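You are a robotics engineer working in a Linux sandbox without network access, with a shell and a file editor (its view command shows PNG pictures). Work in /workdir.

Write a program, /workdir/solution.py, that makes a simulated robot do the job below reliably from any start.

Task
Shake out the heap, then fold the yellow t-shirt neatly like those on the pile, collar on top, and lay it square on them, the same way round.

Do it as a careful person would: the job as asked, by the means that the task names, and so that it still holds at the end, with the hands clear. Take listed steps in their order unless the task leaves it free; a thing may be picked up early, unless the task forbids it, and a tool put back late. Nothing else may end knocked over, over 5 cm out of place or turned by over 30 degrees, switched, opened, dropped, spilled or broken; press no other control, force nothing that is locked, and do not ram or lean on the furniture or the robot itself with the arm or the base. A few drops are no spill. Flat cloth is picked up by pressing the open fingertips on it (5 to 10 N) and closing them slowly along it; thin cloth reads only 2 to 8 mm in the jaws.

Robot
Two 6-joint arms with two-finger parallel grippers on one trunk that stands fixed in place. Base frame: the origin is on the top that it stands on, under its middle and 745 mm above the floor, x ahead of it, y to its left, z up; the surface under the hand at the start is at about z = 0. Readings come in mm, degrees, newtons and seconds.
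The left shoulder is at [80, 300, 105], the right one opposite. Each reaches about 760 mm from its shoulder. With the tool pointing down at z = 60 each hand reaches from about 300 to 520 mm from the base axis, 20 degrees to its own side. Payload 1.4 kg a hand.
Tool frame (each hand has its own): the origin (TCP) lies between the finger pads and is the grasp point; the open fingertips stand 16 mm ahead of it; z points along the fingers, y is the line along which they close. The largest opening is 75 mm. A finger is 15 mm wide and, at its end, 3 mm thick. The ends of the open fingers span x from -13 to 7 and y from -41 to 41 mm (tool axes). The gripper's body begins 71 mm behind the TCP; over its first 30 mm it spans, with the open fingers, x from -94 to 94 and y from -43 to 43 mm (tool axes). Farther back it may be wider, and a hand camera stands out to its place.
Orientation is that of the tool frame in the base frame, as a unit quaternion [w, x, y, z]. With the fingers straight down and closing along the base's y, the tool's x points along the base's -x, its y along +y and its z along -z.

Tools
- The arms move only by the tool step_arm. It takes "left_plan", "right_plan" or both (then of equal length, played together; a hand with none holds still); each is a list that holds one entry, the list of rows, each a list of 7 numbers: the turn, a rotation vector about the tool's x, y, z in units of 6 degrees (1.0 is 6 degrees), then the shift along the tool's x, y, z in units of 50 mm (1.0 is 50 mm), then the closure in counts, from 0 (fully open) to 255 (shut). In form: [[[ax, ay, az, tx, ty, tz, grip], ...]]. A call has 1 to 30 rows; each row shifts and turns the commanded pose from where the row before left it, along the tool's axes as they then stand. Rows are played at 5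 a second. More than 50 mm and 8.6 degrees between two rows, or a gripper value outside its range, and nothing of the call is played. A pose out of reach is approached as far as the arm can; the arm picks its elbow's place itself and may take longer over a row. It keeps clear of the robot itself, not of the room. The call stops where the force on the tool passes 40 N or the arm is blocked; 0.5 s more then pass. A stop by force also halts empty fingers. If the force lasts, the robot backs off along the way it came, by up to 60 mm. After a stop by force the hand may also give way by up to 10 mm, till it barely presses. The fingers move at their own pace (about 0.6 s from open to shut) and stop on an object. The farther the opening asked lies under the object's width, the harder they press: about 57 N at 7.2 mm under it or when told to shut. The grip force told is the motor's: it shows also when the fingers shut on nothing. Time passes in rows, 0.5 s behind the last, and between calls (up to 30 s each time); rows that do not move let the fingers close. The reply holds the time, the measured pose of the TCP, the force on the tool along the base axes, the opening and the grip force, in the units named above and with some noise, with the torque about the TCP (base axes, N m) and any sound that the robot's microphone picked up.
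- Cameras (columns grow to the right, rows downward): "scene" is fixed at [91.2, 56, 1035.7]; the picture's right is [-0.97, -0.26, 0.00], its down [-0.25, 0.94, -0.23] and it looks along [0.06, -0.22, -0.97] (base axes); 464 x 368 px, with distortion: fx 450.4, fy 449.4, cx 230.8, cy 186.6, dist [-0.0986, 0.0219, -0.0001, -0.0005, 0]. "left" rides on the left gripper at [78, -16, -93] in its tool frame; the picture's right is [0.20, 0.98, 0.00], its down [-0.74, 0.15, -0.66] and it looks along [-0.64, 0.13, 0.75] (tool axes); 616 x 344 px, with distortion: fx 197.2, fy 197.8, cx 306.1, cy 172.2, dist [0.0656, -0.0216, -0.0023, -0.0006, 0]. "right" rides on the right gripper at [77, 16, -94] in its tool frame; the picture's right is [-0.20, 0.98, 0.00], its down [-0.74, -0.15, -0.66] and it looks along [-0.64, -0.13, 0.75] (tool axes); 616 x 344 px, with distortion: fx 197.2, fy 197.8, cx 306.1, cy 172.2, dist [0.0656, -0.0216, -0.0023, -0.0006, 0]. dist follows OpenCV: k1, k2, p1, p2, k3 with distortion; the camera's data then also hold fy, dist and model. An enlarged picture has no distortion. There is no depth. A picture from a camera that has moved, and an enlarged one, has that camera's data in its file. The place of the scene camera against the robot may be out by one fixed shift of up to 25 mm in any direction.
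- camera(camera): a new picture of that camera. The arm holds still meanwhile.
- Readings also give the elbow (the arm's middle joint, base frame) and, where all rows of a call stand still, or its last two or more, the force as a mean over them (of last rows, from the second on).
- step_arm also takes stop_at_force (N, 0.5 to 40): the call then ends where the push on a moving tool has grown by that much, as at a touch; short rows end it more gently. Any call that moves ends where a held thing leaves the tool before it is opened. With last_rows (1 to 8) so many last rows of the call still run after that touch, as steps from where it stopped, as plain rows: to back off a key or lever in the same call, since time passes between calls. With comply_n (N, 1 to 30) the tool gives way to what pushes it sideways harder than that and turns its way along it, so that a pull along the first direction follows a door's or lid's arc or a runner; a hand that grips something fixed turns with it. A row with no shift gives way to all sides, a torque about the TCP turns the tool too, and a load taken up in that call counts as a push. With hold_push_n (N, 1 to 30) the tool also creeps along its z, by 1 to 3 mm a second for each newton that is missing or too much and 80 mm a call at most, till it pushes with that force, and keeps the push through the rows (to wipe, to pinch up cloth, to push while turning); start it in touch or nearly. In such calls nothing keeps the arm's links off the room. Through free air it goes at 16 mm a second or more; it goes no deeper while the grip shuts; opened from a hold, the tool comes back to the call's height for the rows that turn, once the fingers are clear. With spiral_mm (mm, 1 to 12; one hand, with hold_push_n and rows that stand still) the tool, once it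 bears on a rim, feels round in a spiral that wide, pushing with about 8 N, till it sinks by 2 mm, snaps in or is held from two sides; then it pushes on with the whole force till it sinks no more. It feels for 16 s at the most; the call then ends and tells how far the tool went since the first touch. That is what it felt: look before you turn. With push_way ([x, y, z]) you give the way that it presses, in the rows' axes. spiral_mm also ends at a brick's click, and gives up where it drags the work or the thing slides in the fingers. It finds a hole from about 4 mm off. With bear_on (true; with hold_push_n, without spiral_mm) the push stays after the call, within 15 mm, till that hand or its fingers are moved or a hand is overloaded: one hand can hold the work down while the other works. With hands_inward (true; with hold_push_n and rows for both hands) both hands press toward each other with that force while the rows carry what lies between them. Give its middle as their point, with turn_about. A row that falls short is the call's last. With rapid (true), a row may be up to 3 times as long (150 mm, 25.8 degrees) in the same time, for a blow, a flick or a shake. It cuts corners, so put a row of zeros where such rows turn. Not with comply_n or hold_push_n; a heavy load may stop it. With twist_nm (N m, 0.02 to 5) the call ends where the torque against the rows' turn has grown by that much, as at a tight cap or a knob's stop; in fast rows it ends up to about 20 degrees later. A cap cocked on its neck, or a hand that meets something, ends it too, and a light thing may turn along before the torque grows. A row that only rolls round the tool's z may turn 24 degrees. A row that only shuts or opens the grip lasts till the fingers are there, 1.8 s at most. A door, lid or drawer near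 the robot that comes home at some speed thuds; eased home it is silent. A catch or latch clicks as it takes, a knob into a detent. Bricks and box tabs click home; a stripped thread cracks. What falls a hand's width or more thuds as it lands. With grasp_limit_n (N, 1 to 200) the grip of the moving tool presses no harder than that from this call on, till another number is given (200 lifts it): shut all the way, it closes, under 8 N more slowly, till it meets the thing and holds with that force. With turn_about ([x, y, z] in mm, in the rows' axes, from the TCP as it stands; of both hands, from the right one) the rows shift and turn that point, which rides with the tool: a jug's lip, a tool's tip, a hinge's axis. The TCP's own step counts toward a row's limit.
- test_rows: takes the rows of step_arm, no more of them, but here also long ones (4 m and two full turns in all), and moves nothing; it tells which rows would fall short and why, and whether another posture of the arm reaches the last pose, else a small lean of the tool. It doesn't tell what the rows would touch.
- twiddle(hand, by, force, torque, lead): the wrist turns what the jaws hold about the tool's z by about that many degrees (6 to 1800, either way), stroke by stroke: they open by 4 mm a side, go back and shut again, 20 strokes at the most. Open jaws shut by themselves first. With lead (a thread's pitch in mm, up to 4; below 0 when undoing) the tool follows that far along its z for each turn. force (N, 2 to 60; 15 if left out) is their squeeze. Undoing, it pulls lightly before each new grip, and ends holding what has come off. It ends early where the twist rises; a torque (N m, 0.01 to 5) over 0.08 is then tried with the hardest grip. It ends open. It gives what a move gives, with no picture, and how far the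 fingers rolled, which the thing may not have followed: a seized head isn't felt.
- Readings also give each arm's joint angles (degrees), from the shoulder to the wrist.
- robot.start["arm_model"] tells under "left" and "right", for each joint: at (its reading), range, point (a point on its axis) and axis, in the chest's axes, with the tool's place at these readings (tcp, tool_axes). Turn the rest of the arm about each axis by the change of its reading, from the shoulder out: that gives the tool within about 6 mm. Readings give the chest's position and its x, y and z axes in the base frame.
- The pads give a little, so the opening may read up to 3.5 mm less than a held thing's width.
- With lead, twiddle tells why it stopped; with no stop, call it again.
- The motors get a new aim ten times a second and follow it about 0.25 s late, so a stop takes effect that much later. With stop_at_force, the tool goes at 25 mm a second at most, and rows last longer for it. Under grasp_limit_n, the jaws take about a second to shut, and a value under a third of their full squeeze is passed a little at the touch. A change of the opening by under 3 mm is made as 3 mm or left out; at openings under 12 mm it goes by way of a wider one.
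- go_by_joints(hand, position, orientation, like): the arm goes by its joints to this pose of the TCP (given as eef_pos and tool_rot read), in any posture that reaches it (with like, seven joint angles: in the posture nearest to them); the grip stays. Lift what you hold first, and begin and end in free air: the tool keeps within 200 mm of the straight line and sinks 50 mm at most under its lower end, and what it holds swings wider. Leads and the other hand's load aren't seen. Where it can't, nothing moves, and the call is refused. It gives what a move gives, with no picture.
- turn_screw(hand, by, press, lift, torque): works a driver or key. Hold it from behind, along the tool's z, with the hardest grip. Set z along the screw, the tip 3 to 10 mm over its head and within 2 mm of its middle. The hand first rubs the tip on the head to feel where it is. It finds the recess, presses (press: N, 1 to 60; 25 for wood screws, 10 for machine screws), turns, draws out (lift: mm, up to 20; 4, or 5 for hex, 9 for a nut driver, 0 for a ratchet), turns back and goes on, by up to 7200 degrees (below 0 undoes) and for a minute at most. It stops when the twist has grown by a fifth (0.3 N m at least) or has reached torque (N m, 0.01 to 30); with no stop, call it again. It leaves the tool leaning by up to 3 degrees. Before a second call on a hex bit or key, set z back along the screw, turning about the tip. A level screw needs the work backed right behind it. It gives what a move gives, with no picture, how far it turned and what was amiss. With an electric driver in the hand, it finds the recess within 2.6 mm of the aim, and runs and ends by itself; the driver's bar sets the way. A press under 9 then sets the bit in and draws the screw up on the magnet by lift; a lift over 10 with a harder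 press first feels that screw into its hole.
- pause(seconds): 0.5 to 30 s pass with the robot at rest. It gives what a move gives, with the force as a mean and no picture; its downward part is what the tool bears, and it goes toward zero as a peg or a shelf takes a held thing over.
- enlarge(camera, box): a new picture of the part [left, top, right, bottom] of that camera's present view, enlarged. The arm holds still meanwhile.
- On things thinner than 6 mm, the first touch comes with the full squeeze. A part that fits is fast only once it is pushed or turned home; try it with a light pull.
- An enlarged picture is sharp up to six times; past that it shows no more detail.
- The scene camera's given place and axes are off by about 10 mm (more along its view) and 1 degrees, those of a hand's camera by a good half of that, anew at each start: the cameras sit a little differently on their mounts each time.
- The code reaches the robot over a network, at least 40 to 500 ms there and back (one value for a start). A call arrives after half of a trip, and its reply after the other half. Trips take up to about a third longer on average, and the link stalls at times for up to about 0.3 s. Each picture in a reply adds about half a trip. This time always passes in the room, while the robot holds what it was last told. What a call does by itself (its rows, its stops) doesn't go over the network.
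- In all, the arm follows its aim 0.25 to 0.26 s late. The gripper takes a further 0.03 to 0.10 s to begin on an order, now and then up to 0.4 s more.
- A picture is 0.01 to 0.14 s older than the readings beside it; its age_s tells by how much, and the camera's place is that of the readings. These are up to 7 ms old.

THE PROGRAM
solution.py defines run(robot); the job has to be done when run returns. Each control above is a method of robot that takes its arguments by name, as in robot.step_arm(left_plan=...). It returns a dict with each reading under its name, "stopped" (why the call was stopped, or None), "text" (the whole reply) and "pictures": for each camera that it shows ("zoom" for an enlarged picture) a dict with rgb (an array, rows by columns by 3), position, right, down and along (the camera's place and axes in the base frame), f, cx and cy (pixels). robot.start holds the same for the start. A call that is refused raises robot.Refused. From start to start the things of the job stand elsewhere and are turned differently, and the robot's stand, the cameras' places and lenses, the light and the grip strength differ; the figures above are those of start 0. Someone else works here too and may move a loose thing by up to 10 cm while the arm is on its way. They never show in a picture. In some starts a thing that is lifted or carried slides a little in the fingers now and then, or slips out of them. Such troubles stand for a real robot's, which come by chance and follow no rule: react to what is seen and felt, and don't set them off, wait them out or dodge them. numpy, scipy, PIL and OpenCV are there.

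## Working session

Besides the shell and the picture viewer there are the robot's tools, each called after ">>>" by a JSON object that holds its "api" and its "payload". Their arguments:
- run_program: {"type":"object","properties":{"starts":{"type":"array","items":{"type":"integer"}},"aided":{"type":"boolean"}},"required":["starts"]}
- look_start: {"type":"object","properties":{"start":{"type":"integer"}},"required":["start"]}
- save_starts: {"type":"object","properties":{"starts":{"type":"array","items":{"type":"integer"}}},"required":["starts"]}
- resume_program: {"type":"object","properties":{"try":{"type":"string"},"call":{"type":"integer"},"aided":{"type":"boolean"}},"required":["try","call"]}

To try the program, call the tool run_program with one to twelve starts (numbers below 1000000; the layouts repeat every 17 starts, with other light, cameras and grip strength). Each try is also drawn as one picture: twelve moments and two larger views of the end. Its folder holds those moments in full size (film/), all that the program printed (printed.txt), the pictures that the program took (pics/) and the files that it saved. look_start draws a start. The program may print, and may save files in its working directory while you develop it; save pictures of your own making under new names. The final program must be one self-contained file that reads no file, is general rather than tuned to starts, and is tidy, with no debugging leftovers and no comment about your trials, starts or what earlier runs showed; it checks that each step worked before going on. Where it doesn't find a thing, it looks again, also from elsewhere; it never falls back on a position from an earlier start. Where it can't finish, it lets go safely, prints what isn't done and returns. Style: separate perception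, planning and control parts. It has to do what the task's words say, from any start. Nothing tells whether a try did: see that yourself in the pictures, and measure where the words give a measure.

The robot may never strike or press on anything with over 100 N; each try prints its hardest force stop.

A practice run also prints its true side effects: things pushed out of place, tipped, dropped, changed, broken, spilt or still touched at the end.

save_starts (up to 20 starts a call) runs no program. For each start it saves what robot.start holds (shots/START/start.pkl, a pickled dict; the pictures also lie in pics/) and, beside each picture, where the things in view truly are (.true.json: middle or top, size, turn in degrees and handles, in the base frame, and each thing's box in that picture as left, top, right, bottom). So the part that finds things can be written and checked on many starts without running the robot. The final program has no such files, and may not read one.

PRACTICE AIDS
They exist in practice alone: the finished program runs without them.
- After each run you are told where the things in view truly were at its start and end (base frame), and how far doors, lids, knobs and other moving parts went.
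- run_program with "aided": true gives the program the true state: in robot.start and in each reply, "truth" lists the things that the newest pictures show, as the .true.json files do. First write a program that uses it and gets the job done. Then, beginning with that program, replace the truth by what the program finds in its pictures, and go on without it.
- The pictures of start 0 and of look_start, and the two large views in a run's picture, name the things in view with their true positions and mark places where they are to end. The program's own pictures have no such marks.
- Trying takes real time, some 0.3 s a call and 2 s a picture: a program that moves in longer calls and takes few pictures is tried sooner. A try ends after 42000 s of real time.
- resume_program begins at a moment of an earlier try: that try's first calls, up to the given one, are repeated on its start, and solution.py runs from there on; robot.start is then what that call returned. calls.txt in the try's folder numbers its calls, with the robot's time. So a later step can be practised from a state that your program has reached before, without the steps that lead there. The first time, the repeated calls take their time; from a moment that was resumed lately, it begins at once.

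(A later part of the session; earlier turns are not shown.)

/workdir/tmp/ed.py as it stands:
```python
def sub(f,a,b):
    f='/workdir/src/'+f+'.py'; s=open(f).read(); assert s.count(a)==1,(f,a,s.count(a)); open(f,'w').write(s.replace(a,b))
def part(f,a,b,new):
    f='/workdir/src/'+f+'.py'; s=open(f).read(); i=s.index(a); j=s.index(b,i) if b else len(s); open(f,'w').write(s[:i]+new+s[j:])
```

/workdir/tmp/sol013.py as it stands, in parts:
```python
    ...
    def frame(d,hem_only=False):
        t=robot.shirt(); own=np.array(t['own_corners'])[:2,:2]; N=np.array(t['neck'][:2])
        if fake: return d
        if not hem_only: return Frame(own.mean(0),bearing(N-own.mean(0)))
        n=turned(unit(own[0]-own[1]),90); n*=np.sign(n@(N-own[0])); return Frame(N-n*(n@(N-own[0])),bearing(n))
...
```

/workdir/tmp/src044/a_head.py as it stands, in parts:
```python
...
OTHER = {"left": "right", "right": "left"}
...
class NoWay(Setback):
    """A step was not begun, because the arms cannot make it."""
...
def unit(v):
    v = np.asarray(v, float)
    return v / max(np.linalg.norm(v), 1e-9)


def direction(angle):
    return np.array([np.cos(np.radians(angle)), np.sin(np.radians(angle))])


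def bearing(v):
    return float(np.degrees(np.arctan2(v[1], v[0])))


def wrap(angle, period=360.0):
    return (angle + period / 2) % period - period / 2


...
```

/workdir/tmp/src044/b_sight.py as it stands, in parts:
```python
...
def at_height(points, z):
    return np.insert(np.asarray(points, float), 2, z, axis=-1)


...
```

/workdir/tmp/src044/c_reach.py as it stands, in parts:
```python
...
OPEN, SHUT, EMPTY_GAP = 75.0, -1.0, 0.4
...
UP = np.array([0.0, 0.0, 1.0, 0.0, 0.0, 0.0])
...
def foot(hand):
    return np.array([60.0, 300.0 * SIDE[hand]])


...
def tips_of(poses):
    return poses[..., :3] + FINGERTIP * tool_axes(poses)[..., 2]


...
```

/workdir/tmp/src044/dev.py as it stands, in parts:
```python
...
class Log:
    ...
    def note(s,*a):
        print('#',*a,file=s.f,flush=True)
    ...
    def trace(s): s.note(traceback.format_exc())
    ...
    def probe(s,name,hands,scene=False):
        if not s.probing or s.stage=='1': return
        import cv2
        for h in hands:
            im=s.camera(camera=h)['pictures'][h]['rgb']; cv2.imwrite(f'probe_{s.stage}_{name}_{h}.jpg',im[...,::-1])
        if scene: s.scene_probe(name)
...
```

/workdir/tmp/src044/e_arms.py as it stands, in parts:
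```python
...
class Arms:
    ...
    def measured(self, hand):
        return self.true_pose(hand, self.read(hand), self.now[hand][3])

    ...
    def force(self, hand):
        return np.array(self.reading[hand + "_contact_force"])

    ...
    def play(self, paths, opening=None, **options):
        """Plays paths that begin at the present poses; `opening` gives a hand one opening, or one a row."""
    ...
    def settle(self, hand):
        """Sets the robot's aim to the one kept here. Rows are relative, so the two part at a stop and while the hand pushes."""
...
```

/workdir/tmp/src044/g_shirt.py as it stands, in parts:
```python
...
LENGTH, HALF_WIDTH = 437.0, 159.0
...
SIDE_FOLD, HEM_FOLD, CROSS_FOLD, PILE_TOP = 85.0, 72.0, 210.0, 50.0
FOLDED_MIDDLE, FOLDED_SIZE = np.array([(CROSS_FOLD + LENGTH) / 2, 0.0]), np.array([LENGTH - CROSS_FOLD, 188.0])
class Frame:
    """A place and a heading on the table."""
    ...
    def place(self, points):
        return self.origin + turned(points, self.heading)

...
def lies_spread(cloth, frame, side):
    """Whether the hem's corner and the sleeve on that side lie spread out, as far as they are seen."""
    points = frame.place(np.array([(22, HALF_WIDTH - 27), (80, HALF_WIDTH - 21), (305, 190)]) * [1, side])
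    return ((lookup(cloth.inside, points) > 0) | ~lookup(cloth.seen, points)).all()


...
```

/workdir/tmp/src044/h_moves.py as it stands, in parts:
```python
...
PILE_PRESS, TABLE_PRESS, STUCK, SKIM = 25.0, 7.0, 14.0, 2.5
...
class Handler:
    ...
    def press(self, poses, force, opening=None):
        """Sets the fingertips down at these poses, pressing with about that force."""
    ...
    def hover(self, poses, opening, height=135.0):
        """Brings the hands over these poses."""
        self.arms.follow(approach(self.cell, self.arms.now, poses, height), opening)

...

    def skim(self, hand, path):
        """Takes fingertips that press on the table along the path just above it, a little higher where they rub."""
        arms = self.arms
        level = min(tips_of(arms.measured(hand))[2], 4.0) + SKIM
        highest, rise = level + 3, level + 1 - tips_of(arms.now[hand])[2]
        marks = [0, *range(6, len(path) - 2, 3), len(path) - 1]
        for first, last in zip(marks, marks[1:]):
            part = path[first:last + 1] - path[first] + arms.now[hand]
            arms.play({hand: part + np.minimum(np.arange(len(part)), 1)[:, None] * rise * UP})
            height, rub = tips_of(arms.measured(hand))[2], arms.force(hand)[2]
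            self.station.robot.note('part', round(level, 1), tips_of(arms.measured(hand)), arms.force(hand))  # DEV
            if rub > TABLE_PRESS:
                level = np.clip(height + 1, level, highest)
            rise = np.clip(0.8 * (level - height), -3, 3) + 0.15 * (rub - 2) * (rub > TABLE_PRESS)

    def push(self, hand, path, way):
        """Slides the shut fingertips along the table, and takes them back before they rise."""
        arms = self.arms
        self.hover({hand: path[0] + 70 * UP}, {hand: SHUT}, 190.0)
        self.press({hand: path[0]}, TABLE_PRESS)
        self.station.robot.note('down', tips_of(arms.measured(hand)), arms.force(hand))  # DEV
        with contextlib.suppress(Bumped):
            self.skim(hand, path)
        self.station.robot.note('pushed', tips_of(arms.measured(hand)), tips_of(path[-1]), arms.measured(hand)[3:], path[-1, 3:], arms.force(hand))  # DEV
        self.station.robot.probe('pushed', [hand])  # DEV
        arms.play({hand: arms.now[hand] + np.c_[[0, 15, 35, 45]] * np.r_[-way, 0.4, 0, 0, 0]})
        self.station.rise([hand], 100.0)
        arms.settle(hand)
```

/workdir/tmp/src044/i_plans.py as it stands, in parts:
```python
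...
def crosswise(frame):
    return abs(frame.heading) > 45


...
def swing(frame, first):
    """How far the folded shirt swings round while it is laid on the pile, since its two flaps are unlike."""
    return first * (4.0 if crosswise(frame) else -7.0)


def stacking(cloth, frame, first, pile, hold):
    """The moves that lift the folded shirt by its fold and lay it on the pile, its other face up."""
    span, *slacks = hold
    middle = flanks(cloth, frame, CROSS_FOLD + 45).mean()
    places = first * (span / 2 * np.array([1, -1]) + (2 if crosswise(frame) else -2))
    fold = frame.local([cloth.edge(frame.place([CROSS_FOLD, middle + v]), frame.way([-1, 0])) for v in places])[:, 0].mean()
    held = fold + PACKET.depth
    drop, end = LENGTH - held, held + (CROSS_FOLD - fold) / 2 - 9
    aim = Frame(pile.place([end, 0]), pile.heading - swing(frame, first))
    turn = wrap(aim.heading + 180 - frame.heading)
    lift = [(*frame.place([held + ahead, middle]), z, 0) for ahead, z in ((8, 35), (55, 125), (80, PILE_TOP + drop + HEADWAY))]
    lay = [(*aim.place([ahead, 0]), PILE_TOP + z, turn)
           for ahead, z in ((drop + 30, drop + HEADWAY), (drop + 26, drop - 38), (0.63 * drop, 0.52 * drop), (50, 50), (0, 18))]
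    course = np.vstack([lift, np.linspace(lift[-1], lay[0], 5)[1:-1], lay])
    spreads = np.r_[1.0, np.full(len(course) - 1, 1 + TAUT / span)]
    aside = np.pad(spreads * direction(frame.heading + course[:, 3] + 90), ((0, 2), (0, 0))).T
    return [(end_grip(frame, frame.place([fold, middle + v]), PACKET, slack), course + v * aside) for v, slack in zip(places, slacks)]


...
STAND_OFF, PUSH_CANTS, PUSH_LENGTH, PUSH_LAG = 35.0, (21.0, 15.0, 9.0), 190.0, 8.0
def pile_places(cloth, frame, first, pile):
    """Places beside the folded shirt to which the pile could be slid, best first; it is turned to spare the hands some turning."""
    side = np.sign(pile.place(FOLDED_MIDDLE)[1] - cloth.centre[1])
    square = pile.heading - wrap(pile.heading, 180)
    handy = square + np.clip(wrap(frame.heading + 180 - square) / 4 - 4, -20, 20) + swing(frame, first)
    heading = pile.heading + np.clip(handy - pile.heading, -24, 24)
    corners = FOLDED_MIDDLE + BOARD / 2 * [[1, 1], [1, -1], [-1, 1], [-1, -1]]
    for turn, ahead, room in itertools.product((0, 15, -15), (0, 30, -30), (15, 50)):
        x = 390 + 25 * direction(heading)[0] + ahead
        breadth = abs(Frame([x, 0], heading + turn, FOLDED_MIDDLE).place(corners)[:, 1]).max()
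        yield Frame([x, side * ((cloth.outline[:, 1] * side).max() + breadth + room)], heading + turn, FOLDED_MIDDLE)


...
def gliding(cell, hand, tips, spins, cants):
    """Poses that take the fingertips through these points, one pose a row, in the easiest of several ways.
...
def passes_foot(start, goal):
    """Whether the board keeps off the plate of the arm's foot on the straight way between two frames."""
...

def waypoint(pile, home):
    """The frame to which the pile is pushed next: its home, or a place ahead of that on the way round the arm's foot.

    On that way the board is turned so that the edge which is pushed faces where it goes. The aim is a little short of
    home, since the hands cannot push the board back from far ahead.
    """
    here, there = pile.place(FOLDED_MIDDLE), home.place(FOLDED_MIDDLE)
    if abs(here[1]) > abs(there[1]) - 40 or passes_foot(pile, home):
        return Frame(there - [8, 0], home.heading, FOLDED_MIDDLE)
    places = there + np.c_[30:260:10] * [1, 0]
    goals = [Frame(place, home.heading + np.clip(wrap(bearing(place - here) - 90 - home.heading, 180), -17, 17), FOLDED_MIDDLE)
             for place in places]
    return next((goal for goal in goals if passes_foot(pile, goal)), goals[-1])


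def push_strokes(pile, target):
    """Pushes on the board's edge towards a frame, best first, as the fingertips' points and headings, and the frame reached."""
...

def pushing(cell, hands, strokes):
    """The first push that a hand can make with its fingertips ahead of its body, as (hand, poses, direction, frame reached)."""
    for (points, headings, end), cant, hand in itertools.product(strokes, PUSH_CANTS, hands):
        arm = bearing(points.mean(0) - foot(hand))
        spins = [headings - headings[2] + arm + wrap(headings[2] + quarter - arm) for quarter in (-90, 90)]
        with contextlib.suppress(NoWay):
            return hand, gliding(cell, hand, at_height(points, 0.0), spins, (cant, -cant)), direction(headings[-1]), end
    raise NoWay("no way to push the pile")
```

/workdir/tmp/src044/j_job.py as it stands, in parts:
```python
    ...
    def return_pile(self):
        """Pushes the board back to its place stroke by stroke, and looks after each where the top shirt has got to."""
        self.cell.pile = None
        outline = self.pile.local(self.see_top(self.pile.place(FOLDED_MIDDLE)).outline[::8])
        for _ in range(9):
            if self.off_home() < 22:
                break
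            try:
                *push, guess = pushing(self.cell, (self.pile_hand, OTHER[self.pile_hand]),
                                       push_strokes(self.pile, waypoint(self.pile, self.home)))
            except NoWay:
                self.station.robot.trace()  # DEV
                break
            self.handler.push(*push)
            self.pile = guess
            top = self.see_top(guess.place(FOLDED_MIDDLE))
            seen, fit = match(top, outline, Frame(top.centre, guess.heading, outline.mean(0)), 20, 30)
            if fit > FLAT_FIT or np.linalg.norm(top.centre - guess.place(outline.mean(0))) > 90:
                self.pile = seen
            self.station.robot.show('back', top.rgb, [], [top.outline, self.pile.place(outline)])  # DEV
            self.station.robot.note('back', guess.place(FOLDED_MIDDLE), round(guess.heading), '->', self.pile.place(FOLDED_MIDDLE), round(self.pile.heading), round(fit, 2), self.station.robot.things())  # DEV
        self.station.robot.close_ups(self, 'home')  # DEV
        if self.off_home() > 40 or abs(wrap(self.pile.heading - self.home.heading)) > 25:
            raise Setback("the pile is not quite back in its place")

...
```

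```bash
cd /workdir/tmp; cat > e53.py <<'EOF'
from ed import *
sub('i_plans','''    """How far the folded shirt swings round while it is laid on the pile, since its two flaps are unlike."""
    return first * (4.0 if crosswise(frame) else -7.0)
''','''    """How far the folded shirt swings round, and drifts aside, while it is laid on the pile, since its two flaps are unlike."""
    return first * np.array((4.0, -8.0) if crosswise(frame) else (-4.5, 0.0))
''')
sub('i_plans','''    drop, end = LENGTH - held, held + (CROSS_FOLD - fold) / 2 - 9
    aim = Frame(pile.place([end, 0]), pile.heading - swing(frame, first))
''','''    drop, end = LENGTH - held, held + (CROSS_FOLD - fold) / 2 - 7
    skew, drift = swing(frame, first)
    aim = Frame(pile.place([end, -drift]), pile.heading - skew)
''')
sub('i_plans','-20, 20) + swing(frame, first)','-20, 20) + swing(frame, first)[0]')
part('i_plans','def waypoint(pile, home):','    places = there +','''def waypoint(pile, home):
    """The frame to which the pile is pushed next: its home, or a place ahead of that on the way round the arm's foot.

    The board is turned so that the edge which is pushed faces about where it goes. A push sideways is aimed a little
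    nearer than home, since it veers ahead, and the hands cannot push the board back from there.
    """
    here, there = pile.place(FOLDED_MIDDLE), home.place(FOLDED_MIDDLE)
    if abs(here[1]) > abs(there[1]) - 40 or passes_foot(pile, home):
        slant = wrap(bearing(there - here) - home.heading, 90)
        turn = np.sign(slant) * np.clip(abs(slant) - 12, 0, 10)
        return Frame(there - [18 * abs(unit(there - here)[1]), 0], home.heading + turn, FOLDED_MIDDLE)
''')
part('i_plans','def pushing(cell, hands, strokes):',None,'''def pushes(cell, hands, strokes):
    """The pushes that a hand can make with its fingertips ahead of its body, as (hand, poses, direction, frame reached)."""
    for (points, headings, end), cant, hand in itertools.product(strokes, PUSH_CANTS, hands):
        arm = bearing(points.mean(0) - foot(hand))
        spins = [headings - headings[2] + arm + wrap(headings[2] + quarter - arm) for quarter in (-90, 90)]
        with contextlib.suppress(NoWay):
            yield hand, gliding(cell, hand, at_height(points, 0.0), spins, (cant, -cant)), direction(headings[-1]), end
''')
part('h_moves','    def skim(self, hand, path):',None,'''    def skim(self, hand, path):
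        """Takes fingertips that press on the table along the path just above it: higher where they rub, else ever lower."""
        arms = self.arms
        touch = tips_of(arms.measured(hand))[2]
        level, lowest = min(touch, 2.0) + SKIM, min(touch, -2.0) + SKIM
        rise = level + 1 - tips_of(arms.now[hand])[2]
        marks = [0, *range(6, len(path) - 2, 3), len(path) - 1]
        for first, last in zip(marks, marks[1:]):
            part = path[first:last + 1] - path[first] + arms.now[hand]
            arms.play({hand: part + np.minimum(np.arange(len(part)), 1)[:, None] * rise * UP})
            height, rub = tips_of(arms.measured(hand))[2], arms.force(hand)[2]
            self.station.robot.note('part', round(level, 1), tips_of(arms.measured(hand)), arms.force(hand))  # DEV
            if rub > TABLE_PRESS:
                level = np.clip(height + 1, level, touch + 2 * SKIM)
            elif rub < 2:
                level = max(min(level, height) - 0.7, lowest)
            rise = np.clip(0.8 * (level - height), -3, 3) + 0.15 * (rub - 2) * (rub > TABLE_PRESS)

    def push(self, options):
        """Makes the first of these pushes that a hand can get to, and takes it back before it rises; gives the frame reached."""
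        arms = self.arms
        for hand, path, way, end in itertools.islice(options, 8):
            try:
                self.hover({hand: path[0] + 70 * UP}, {hand: SHUT}, 190.0)
            except NoWay:
                continue
            self.press({hand: path[0]}, TABLE_PRESS)
            self.station.robot.note('down', tips_of(arms.measured(hand)), arms.force(hand))  # DEV
            with contextlib.suppress(Bumped):
                self.skim(hand, path)
            self.station.robot.note('pushed', tips_of(arms.measured(hand)), tips_of(path[-1]), arms.measured(hand)[3:], path[-1, 3:], arms.force(hand))  # DEV
            self.station.robot.probe('pushed', [hand])  # DEV
            arms.play({hand: arms.now[hand] + np.c_[[0, 15, 35, 45]] * np.r_[-way, 0.4, 0, 0, 0]})
            self.station.rise([hand], 100.0)
            arms.settle(hand)
            return end
        raise NoWay("no way to push the pile")
''')
sub('j_job','''            try:
                *push, guess = pushing(self.cell, (self.pile_hand, OTHER[self.pile_hand]),
                                       push_strokes(self.pile, waypoint(self.pile, self.home)))
            except NoWay:
                self.station.robot.trace()  # DEV
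                break
            self.handler.push(*push)
            self.pile = guess
''','''            strokes = push_strokes(self.pile, waypoint(self.pile, self.home))
            try:
                self.pile = guess = self.handler.push(pushes(self.cell, (self.pile_hand, OTHER[self.pile_hand]), strokes))
            except NoWay:
                self.station.robot.trace()  # DEV
                break
''')
sub('g_shirt','''    """Whether the hem's corner and the sleeve on that side lie spread out, as far as they are seen."""
    points = frame.place(np.array([(22, HALF_WIDTH - 27), (80, HALF_WIDTH - 21), (305, 190)]) * [1, side])
''','''    """Whether the hem's corner and the sleeve on that side, and the collar on the other, lie spread out, as far as they are seen."""
    points = frame.place(np.array([(22, HALF_WIDTH - 27), (80, HALF_WIDTH - 21), (305, 190), (416, -48)]) * [1, side])
''')
EOF
python e53.py; python z4.py 040,042,044 | cut -c1-18,70-130 | tr '\n' ';' ; grep -n "pushing" ../src/*.py *.py | head
```

```text
040 190 sidehang [-4.5] spread True 303;040 191 sidehang [14.4] spread False 309;040 191 rehang   [18.6] spread True 314;040 193 sidehang [ spread False 309;040 193 rehang   [24.2] spread True 313;040 194 sidehang [9.8  -5.6] spread False 315;040 196 sidehang [-7.9] spread False 312;040 197 sidehang [3.8   1.5] spread False 308;040 197 rehang   [6.1 -11.4] spread False 306;040 197 rehang   [9.3 -14.6] spread False 305;040 203 sidehang [8.1 -10.2] spread False 300;042 207 sidehang [12.5] spread False 302;042 207 rehang   [10.5] spread True 304;042 208 sidehang [-5.1] spread True 312;042 210 sidehang [21.2] spread False 303;042 210 rehang   [26.2] spread True 302;042 211 sidehang [-2.9] spread False 306;042 211 rehang   [-3.4] spread False 312;042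 211 rehang   [-0.6] spread True 311;042 213 sidehang [2.   -0.2] spread False 306;042 218 sidehang [-7.1] spread True 317;044 224 sidehang [-7.2] spread True 305;044 225 sidehang [-8.9] spread True 310;044 227 sidehang [3.8 -23.3] spread False 295;044 227 rehang   [-2.1] spread True 306;044 228 sidehang [8.7  -9.8] spread False 312;044 230 sidehang [3.9  -7.2] spread False 313;044 230 rehang   [-7.4] spread True 313;044 231 sidehang [4.1   0.9] spread False 300;built.py:1469:def pushing(cell, hands, strokes):
built.py:1589:        """Sets the robot's aim to the pose kept here, from which it has crept while pushing."""
built.py:2206:                *push, guess = pushing(self.cell, (self.pile_hand, OTHER[self.pile_hand]),
e31.py:38:def pushing(cell, hand, pile, middle, heading):
e31.py:86:            path, way, guess = pushing(self.cell, self.pile_hand, self.pile, goal, self.home.heading)
e32.py:2:part('i_plans','def pushing(','@@END@@','') if 0 else None
e32.py:4:i=s.index('def pushing(')
e32.py:38:def pushing(cell, hands, points, headings):
e32.py:53:            path, way, guess = pushing(self.cell, self.pile_hand, self.pile, goal, self.home.heading)
e32.py:58:            self.handler.push(*pushing(self.cell, (self.pile_hand, OTHER[self.pile_hand]), points, headings), direction(headings[-1]))
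```

```bash
cd /workdir/tmp; python z3.py 042,044 R side .62; for s in 221 222 226 229 232; do grep "^#" ../runs/044_start$s/log.txt | tr '\n' ' ' | sed 's/# /\n# /g' | awk '/located hem/{n++} n>=2' | sed -n '2,9p' | cut -c1-300; done; grep -A1 "^# take" ../runs/044_start226/log.txt | cut -c1-400 | tail -n 14
```

```text
# take {'left': array([ 170.4, -146.1,   16.8,   31.6,  -21.2,   -3.7]), 'right': array([ 440.3, -230.3,   16.6,   13.6,   25.3,   14.4])} {'right': array([440.2, -11.7,  28.3, -24.4,  40.1, -18.2]), 'left': array([174.1,  -2.9,  24.1, -31.4,   2.3, -57.6])} 
# mid right -0.4 2.8 short 3.2 [-2.6 -2.3  9.7] 25.2 
# mid left -0.6 5.1 short 5.7 [ 2.5 -3.   7.4] 26.5 
# pinched right Scoop 38 lag 2.4 gap 2.3 [ 8.  -0.5 -1.6] 
# pinched left Scoop 38 lag 4.8 gap 2.6 [-4.  -8.1  3.8] 
# corrected 1.0 {'right': array([8. , 0.2]), 'left': array([-2.7,  8.6])} 
# opened [38, 38] [2.3, 2.3] 
# located side [153.6  -6.1] -5.1 0.75 98836.0 
# take {'left': array([ 168.1, -144.1,   16.7,   32.4,  -17.8,   -1.8]), 'right': array([ 431.5, -216.5,   16.6,   14.4,   25.1,   14.7])} {'right': array([428.2,  -6.5,  28.3, -32.6,  37.1, -23.7]), 'left': array([170.8,   2.8,  24.1, -30.6,   3.1, -57.6])} 
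# mid right 0.8 9.1 short 8.3 [-2.8 -3.6 10.7] 24.9 
# mid left -1.3 5.7 short 7.0 [ 3.8 -3.1  8.8] 28.2 
# pinched right Scoop 38 lag 3.1 gap 2.4 [10.4 -0.5 -1.9] 
# pinched left Scoop 38 lag 5.0 gap 2.6 [-3.9 -8.4  1.4] 
# corrected 1.0 {'right': array([10.4,  0.6]), 'left': array([-2.8,  8.8])} 
# opened [38, 38] [2.4, 2.4] 
# located side [147.4  -7.4] -3.3 0.96 102228.0 
# take {'left': array([ 163. , -137.6,   16.6,   32.8,  -14.4,    0.2]), 'right': array([ 434.5, -228. ,   16.2,   14.8,    1.8,    8.8])} {'right': array([427. ,   4.5,  29.5, -23.2,  29.4, -12.6]), 'left': array([164.7,  -7.1,  25.6, -48.2,   4. , -55.5])} 
# mid right -1.0 8.0 short 9.0 [ 3.5 -2.4 13.7] 23.8 
# mid left -1.6 5.7 short 7.3 [ 2.9 -3.9 10.3] 29.8 
# pinched right Scoop 38 lag 4.5 gap 3.2 [ 0.3 -4.6 -2.8] 
# pinched left Scoop 38 lag 4.7 gap 4.1 [-2.7 -7.3  2.8] 
# corrected 1.0 {'right': array([0.2, 4.6]), 'left': array([-1.9,  7.6])} 
# opened [38, 38] [3.1, 3.9] 
# located side [140.4  -8.5] -3.0 0.83 101324.0 
# take {'left': array([ 165.3, -143.2,   16.5,   23.1,  -10.5,    4.2]), 'right': array([ 440.1, -208.9,   16.2,   -3.9,    4.5,    7.7])} {'right': array([436.6, -22.1,  29.9,   5.1,  15.9,   1.4]), 'left': array([170.6,   0.9,  24.1, -30.9,   2.8, -57.6])} 
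# mid right -0.2 8.3 short 8.6 [-0.6 -3.7  9.9] 22.8 
# mid left -1.8 4.6 short 6.4 [ 2.9 -2.7  9.1] 26.0 
# pinched right Scoop 38 lag 1.5 gap 2.8 [-2.3 -1.4 -4.3] 
# pinched left Scoop 38 lag 2.6 gap 3.2 [-2.1 -3.8  1.9] 
# corrected 1.0 {'right': array([-2.3,  1.4]), 'left': array([-1.6,  4. ])} 
# opened [38, 38] [2.8, 2.8] 
# located side [149.3  -7.7] -3.4 0.93 104707.0 
# take {'left': array([ 155.2, -140.8,   16.7,   30. ,  -17.9,   -1.1]), 'right': array([ 435.2, -239. ,   16.2,   -6. ,   -3.1,    8.4])} {'right': array([439.1, -15.8,  29.9,  -6. ,  19.9,  -2.1]), 'left': array([163.4,  -2.4,  24.1, -33. ,   0.7, -57.7])} 
# mid right 0.2 7.4 short 7.2 [-0.7 -3.7  8.7] 22.3 
# mid left -1.2 4.6 short 5.8 [0.  2.  4.1] 28.8 
# pinched right Scoop 38 lag 1.7 gap 2.5 [-4.6 -1.2 -4.7] 
# pinched left Scoop 38 lag 3.1 gap 2.9 [-3.4 -5.5  4.5] 
# corrected 1.0 {'right': array([-4.5,  1.6]), 'left': array([-2.2,  6.1])} 
# opened [38, 38] [2.3, 2.5] 
# located side [142.5   1. ] -7.2 0.7 101376.0 
# take {'left': array([502.7,  86.7,  16.6, -72.9,   1.1, -29. ]), 'right': array([ 495.7, -228.9,   16.8,   71.1,   -0.6,   21.4])} {'left': array([550. , 105.1, 454.2, -52.1,  83.3,  54.6]), 'right': array([ 549.5, -205.1,  455. ,   72.5,   97.6,   18.9])}
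142 step_arm real=818 t=219.4 left_plan=4 right_plan=4 | l [520.1, 83.9, 19.8] F=[3, 0, 7] gap=38.9 | r [517.9, -236.4, 19.2] F=[0, 0, 2] gap=38.6
--
# take {'left': array([ 163. , -137.6,   16.6,   32.8,  -14.4,    0.2]), 'right': array([ 434.5, -228. ,   16.2,   14.8,    1.8,    8.8])} {'right': array([427. ,   4.5,  29.5, -23.2,  29.4, -12.6]), 'left': array([164.7,  -7.1,  25.6, -48.2,   4. , -55.5])}
193 step_arm real=1219 t=294.3 right_plan=4 left_plan=4 | l [173.7, -164.2, 23.3] F=[0, 1, 5] gap=47.1 | r [445.1, -246.7, 20.0] F=[1, 0, 2] gap=39.8
--
# take {'left': array([470.6, 187.1,  16.2,  -3. ,   3.6,  -8.2]), 'right': array([173.1, 118.1,  16.5, -30. , -10.9,  -2.9])} {'left': array([436.7, -53. ,  29.2,  -0. ,  36. ,  -0. ]), 'right': array([163.2,  -1.8,  26.9,  33. ,   5. ,  43.8])}
217 step_arm real=1658 t=328.9 left_plan=4 right_plan=4 | l [476.9, 200.1, 20.6] F=[0, 0, 0] gap=37.9 | r [184.2, 138.8, 24.0] F=[3, 1, 13] gap=41.0
--
# take {'left': array([ 160.8,   39. ,   16.1, -108.8,    1.1,  -34.2]), 'right': array([171.6, -84.9,  16.1, 116.2,  -3.4,  34. ])} {'left': array([513.8,  39.5,  33.2, -72.8,  10.7, -34.4]), 'right': array([501.2, -91.2,  33.5,  70.2,  10.8,  30.1])}
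238 step_arm real=1930 t=356.3 left_plan=4 right_plan=4 rapid=True | l [141.1, 37.7, 25.1] F=[0, 2, 7] gap=47.1 | r [155.7, -91.5, 24.1] F=[1, -3, 14] gap=50.7
--
# take {'left': array([378.4,  48.8,  15.7, -99.7,   8.3, -37.9]), 'right': array([375.6, -92.8,  16.3,  98.3,  12.6,  14. ])} {'right': array([ 458.5, -318. ,   84.2,   67.8,   13.6,   33.3]), 'left': array([ 467.7, -147.4,   82. ,  -85.2,   22. ,  -46.3])}
299 step_arm real=2585 t=511.7 right_plan=4 left_plan=4 rapid=True | l [359.6, 45.9, 23.6] F=[-1, -1, 2] gap=48.5 | r [359.3, -91.4, 24.4] F=[-2, -1, 3] gap=49.0
```

View /workdir/tmp/a.png

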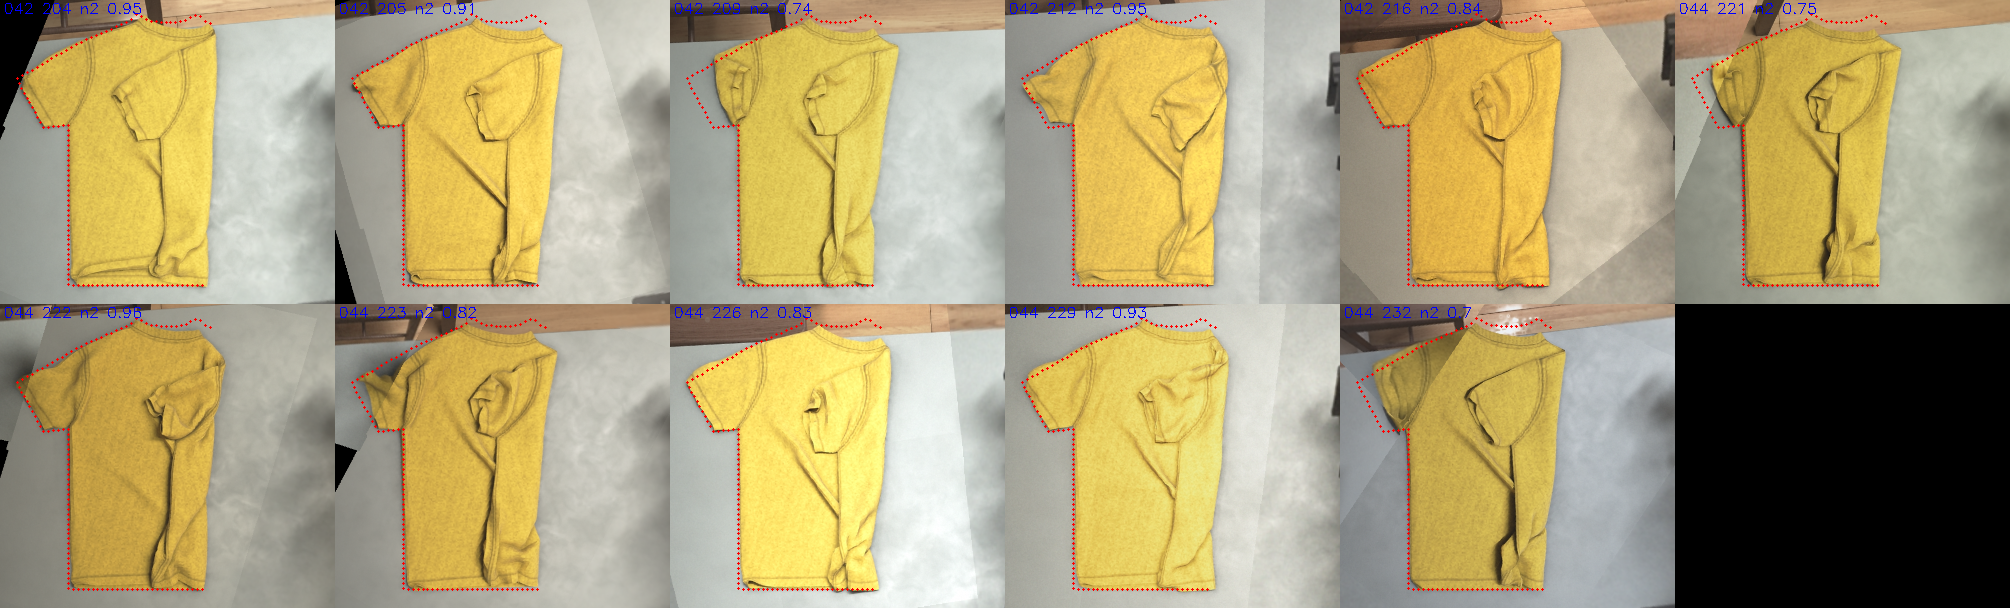

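```bash
cd /workdir/tmp; for d in $(ls -d src0* | sort); do echo -n "$d: "; grep -h "ahead" $d/i_plans.py 2>/dev/null | grep -v "for ahead\|lay\b\|lift\|(ahead\|ahead - x\|\[ahead\|direction(heading)\|closing\|product" | head -n 2 | cut -c1-190; done
```

```text
src017: src018: src019: src020: src021: src022: src025:     hem, lies with its other cuff farthest ahead.
src026:     hem, lies with its other cuff farthest ahead.
src027:     hem, lies with its other cuff farthest ahead.
            ahead = (10 if crosswise(frame) else -8) * upper
src028:     hem, lies with its other cuff farthest ahead.
            ahead = (10 if crosswise(frame) else -8) * upper
src029:     hem, lies with its other cuff farthest ahead.
            ahead = (15 if crosswise(frame) else -13) * upper
src037:     hem, lies with its other cuff farthest ahead.
            ahead = (15 if crosswise(frame) else -13) * upper
src038:     `askew`, by a cuff and the opposite corner of the hem, lies with its other cuff farthest ahead.
            wider, ahead = (-3, 0) if not upper else (-1, 15) if crosswise(frame) else (5, -13)
src040:     `askew`, by a cuff and the opposite corner of the hem, lies with its other cuff farthest ahead.
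            wider, ahead = (((-3, 0), (-1, 15)) if crosswise(frame) else ((5, 0), (8, -13)))[upper]
src042:     `askew`, by a cuff and the opposite corner of the hem, lies with its other cuff farthest ahead.
            wider, ahead = (((-7, 0), (-4, 15)) if crosswise(frame) else ((0, 0), (6, -13)))[upper]
src044:     `askew`, by a cuff and the opposite corner of the hem, lies with its other cuff farthest ahead.
            wider, ahead = (((-7, 0), (-4, 15)) if crosswise(frame) else ((0, 0), (6, -13)))[upper]
```

```bash
cd /workdir; ls; ls src tmp | head -150; wc -l src/*.py
```

```text
pics
runs
shots
solution.py
src
start0
tmp
src:
__pycache__
a_head.py
b_sight.py
c_reach.py
ctl0.py
d_calib.py
dev.py
e_arms.py
f_station.py
g_shirt.py
h_moves.py
i_plans.py
j_job.py
kin.py
resume.py
t1x.py
x_ops.py

tmp:
__pycache__
a.png
a1.png
a2.png
b.png
body.pkl
brief.sh
build.py
built.py
c1.py
c10.py
c11.py
c12.py
c13.py
c14.py
c15.py
c16.py
c17.py
c18.py
c2.py
c3.pkl
c3.py
c4.py
c5.py
c6.py
c7.py
c8.py
c9.py
d1.py
d2.py
d3.py
d4.py
d5.py
d6.py
d7.py
d8.py
d9.py
dev_err.py
devbuild.py
dry.sh
drybuilt.py
e1.py
e10.py
e11.py
e12.py
e13.py
e14.py
e14_1.pkl
e14_10.pkl
e14_11.pkl
e14_12.pkl
e14_13.pkl
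e14_14.pkl
e14_15.pkl
e14_3.pkl
e14_7.pkl
e14_8.pkl
e14_9.pkl
e15.py
e16.py
e17.py
e18.py
e19.py
e2.py
e20.py
e21.py
e22.py
e23.py
e24.py
e29.py
e29b.py
e29c.py
e29d.py
e3.py
e31.py
e32.py
e33.py
e34.py
e35.py
e36.py
e37.py
e38.py
e39.py
e39b.py
e4.py
e40.py
e41.py
e42.py
e43.py
e44.py
e45.py
e46.py
e47.py
e5.py
e50.py
e51.py
e52.py
e53.py
e6.py
e7.py
e8.py
e9.py
ed.py
err.txt
f1.py
f2.py
f3.py
f_start0
f_start1
f_start10
f_start11
f_start12
f_start13
f_start14
f_start15
f_start16
f_start2
f_start20
f_start21
f_start22
f_start23
f_start24
f_start26
f_start27
f_start3
f_start31
f_start33
f_start4
f_start5
f_start6
    65 src/a_head.py
   177 src/b_sight.py
   344 src/c_reach.py
    41 src/ctl0.py
   157 src/d_calib.py
    89 src/dev.py
   132 src/e_arms.py
   189 src/f_station.py
   140 src/g_shirt.py
   267 src/h_moves.py
   629 src/i_plans.py
   310 src/j_job.py
    30 src/kin.py
    15 src/resume.py
    28 src/t1x.py
    38 src/x_ops.py
  2651 total
```

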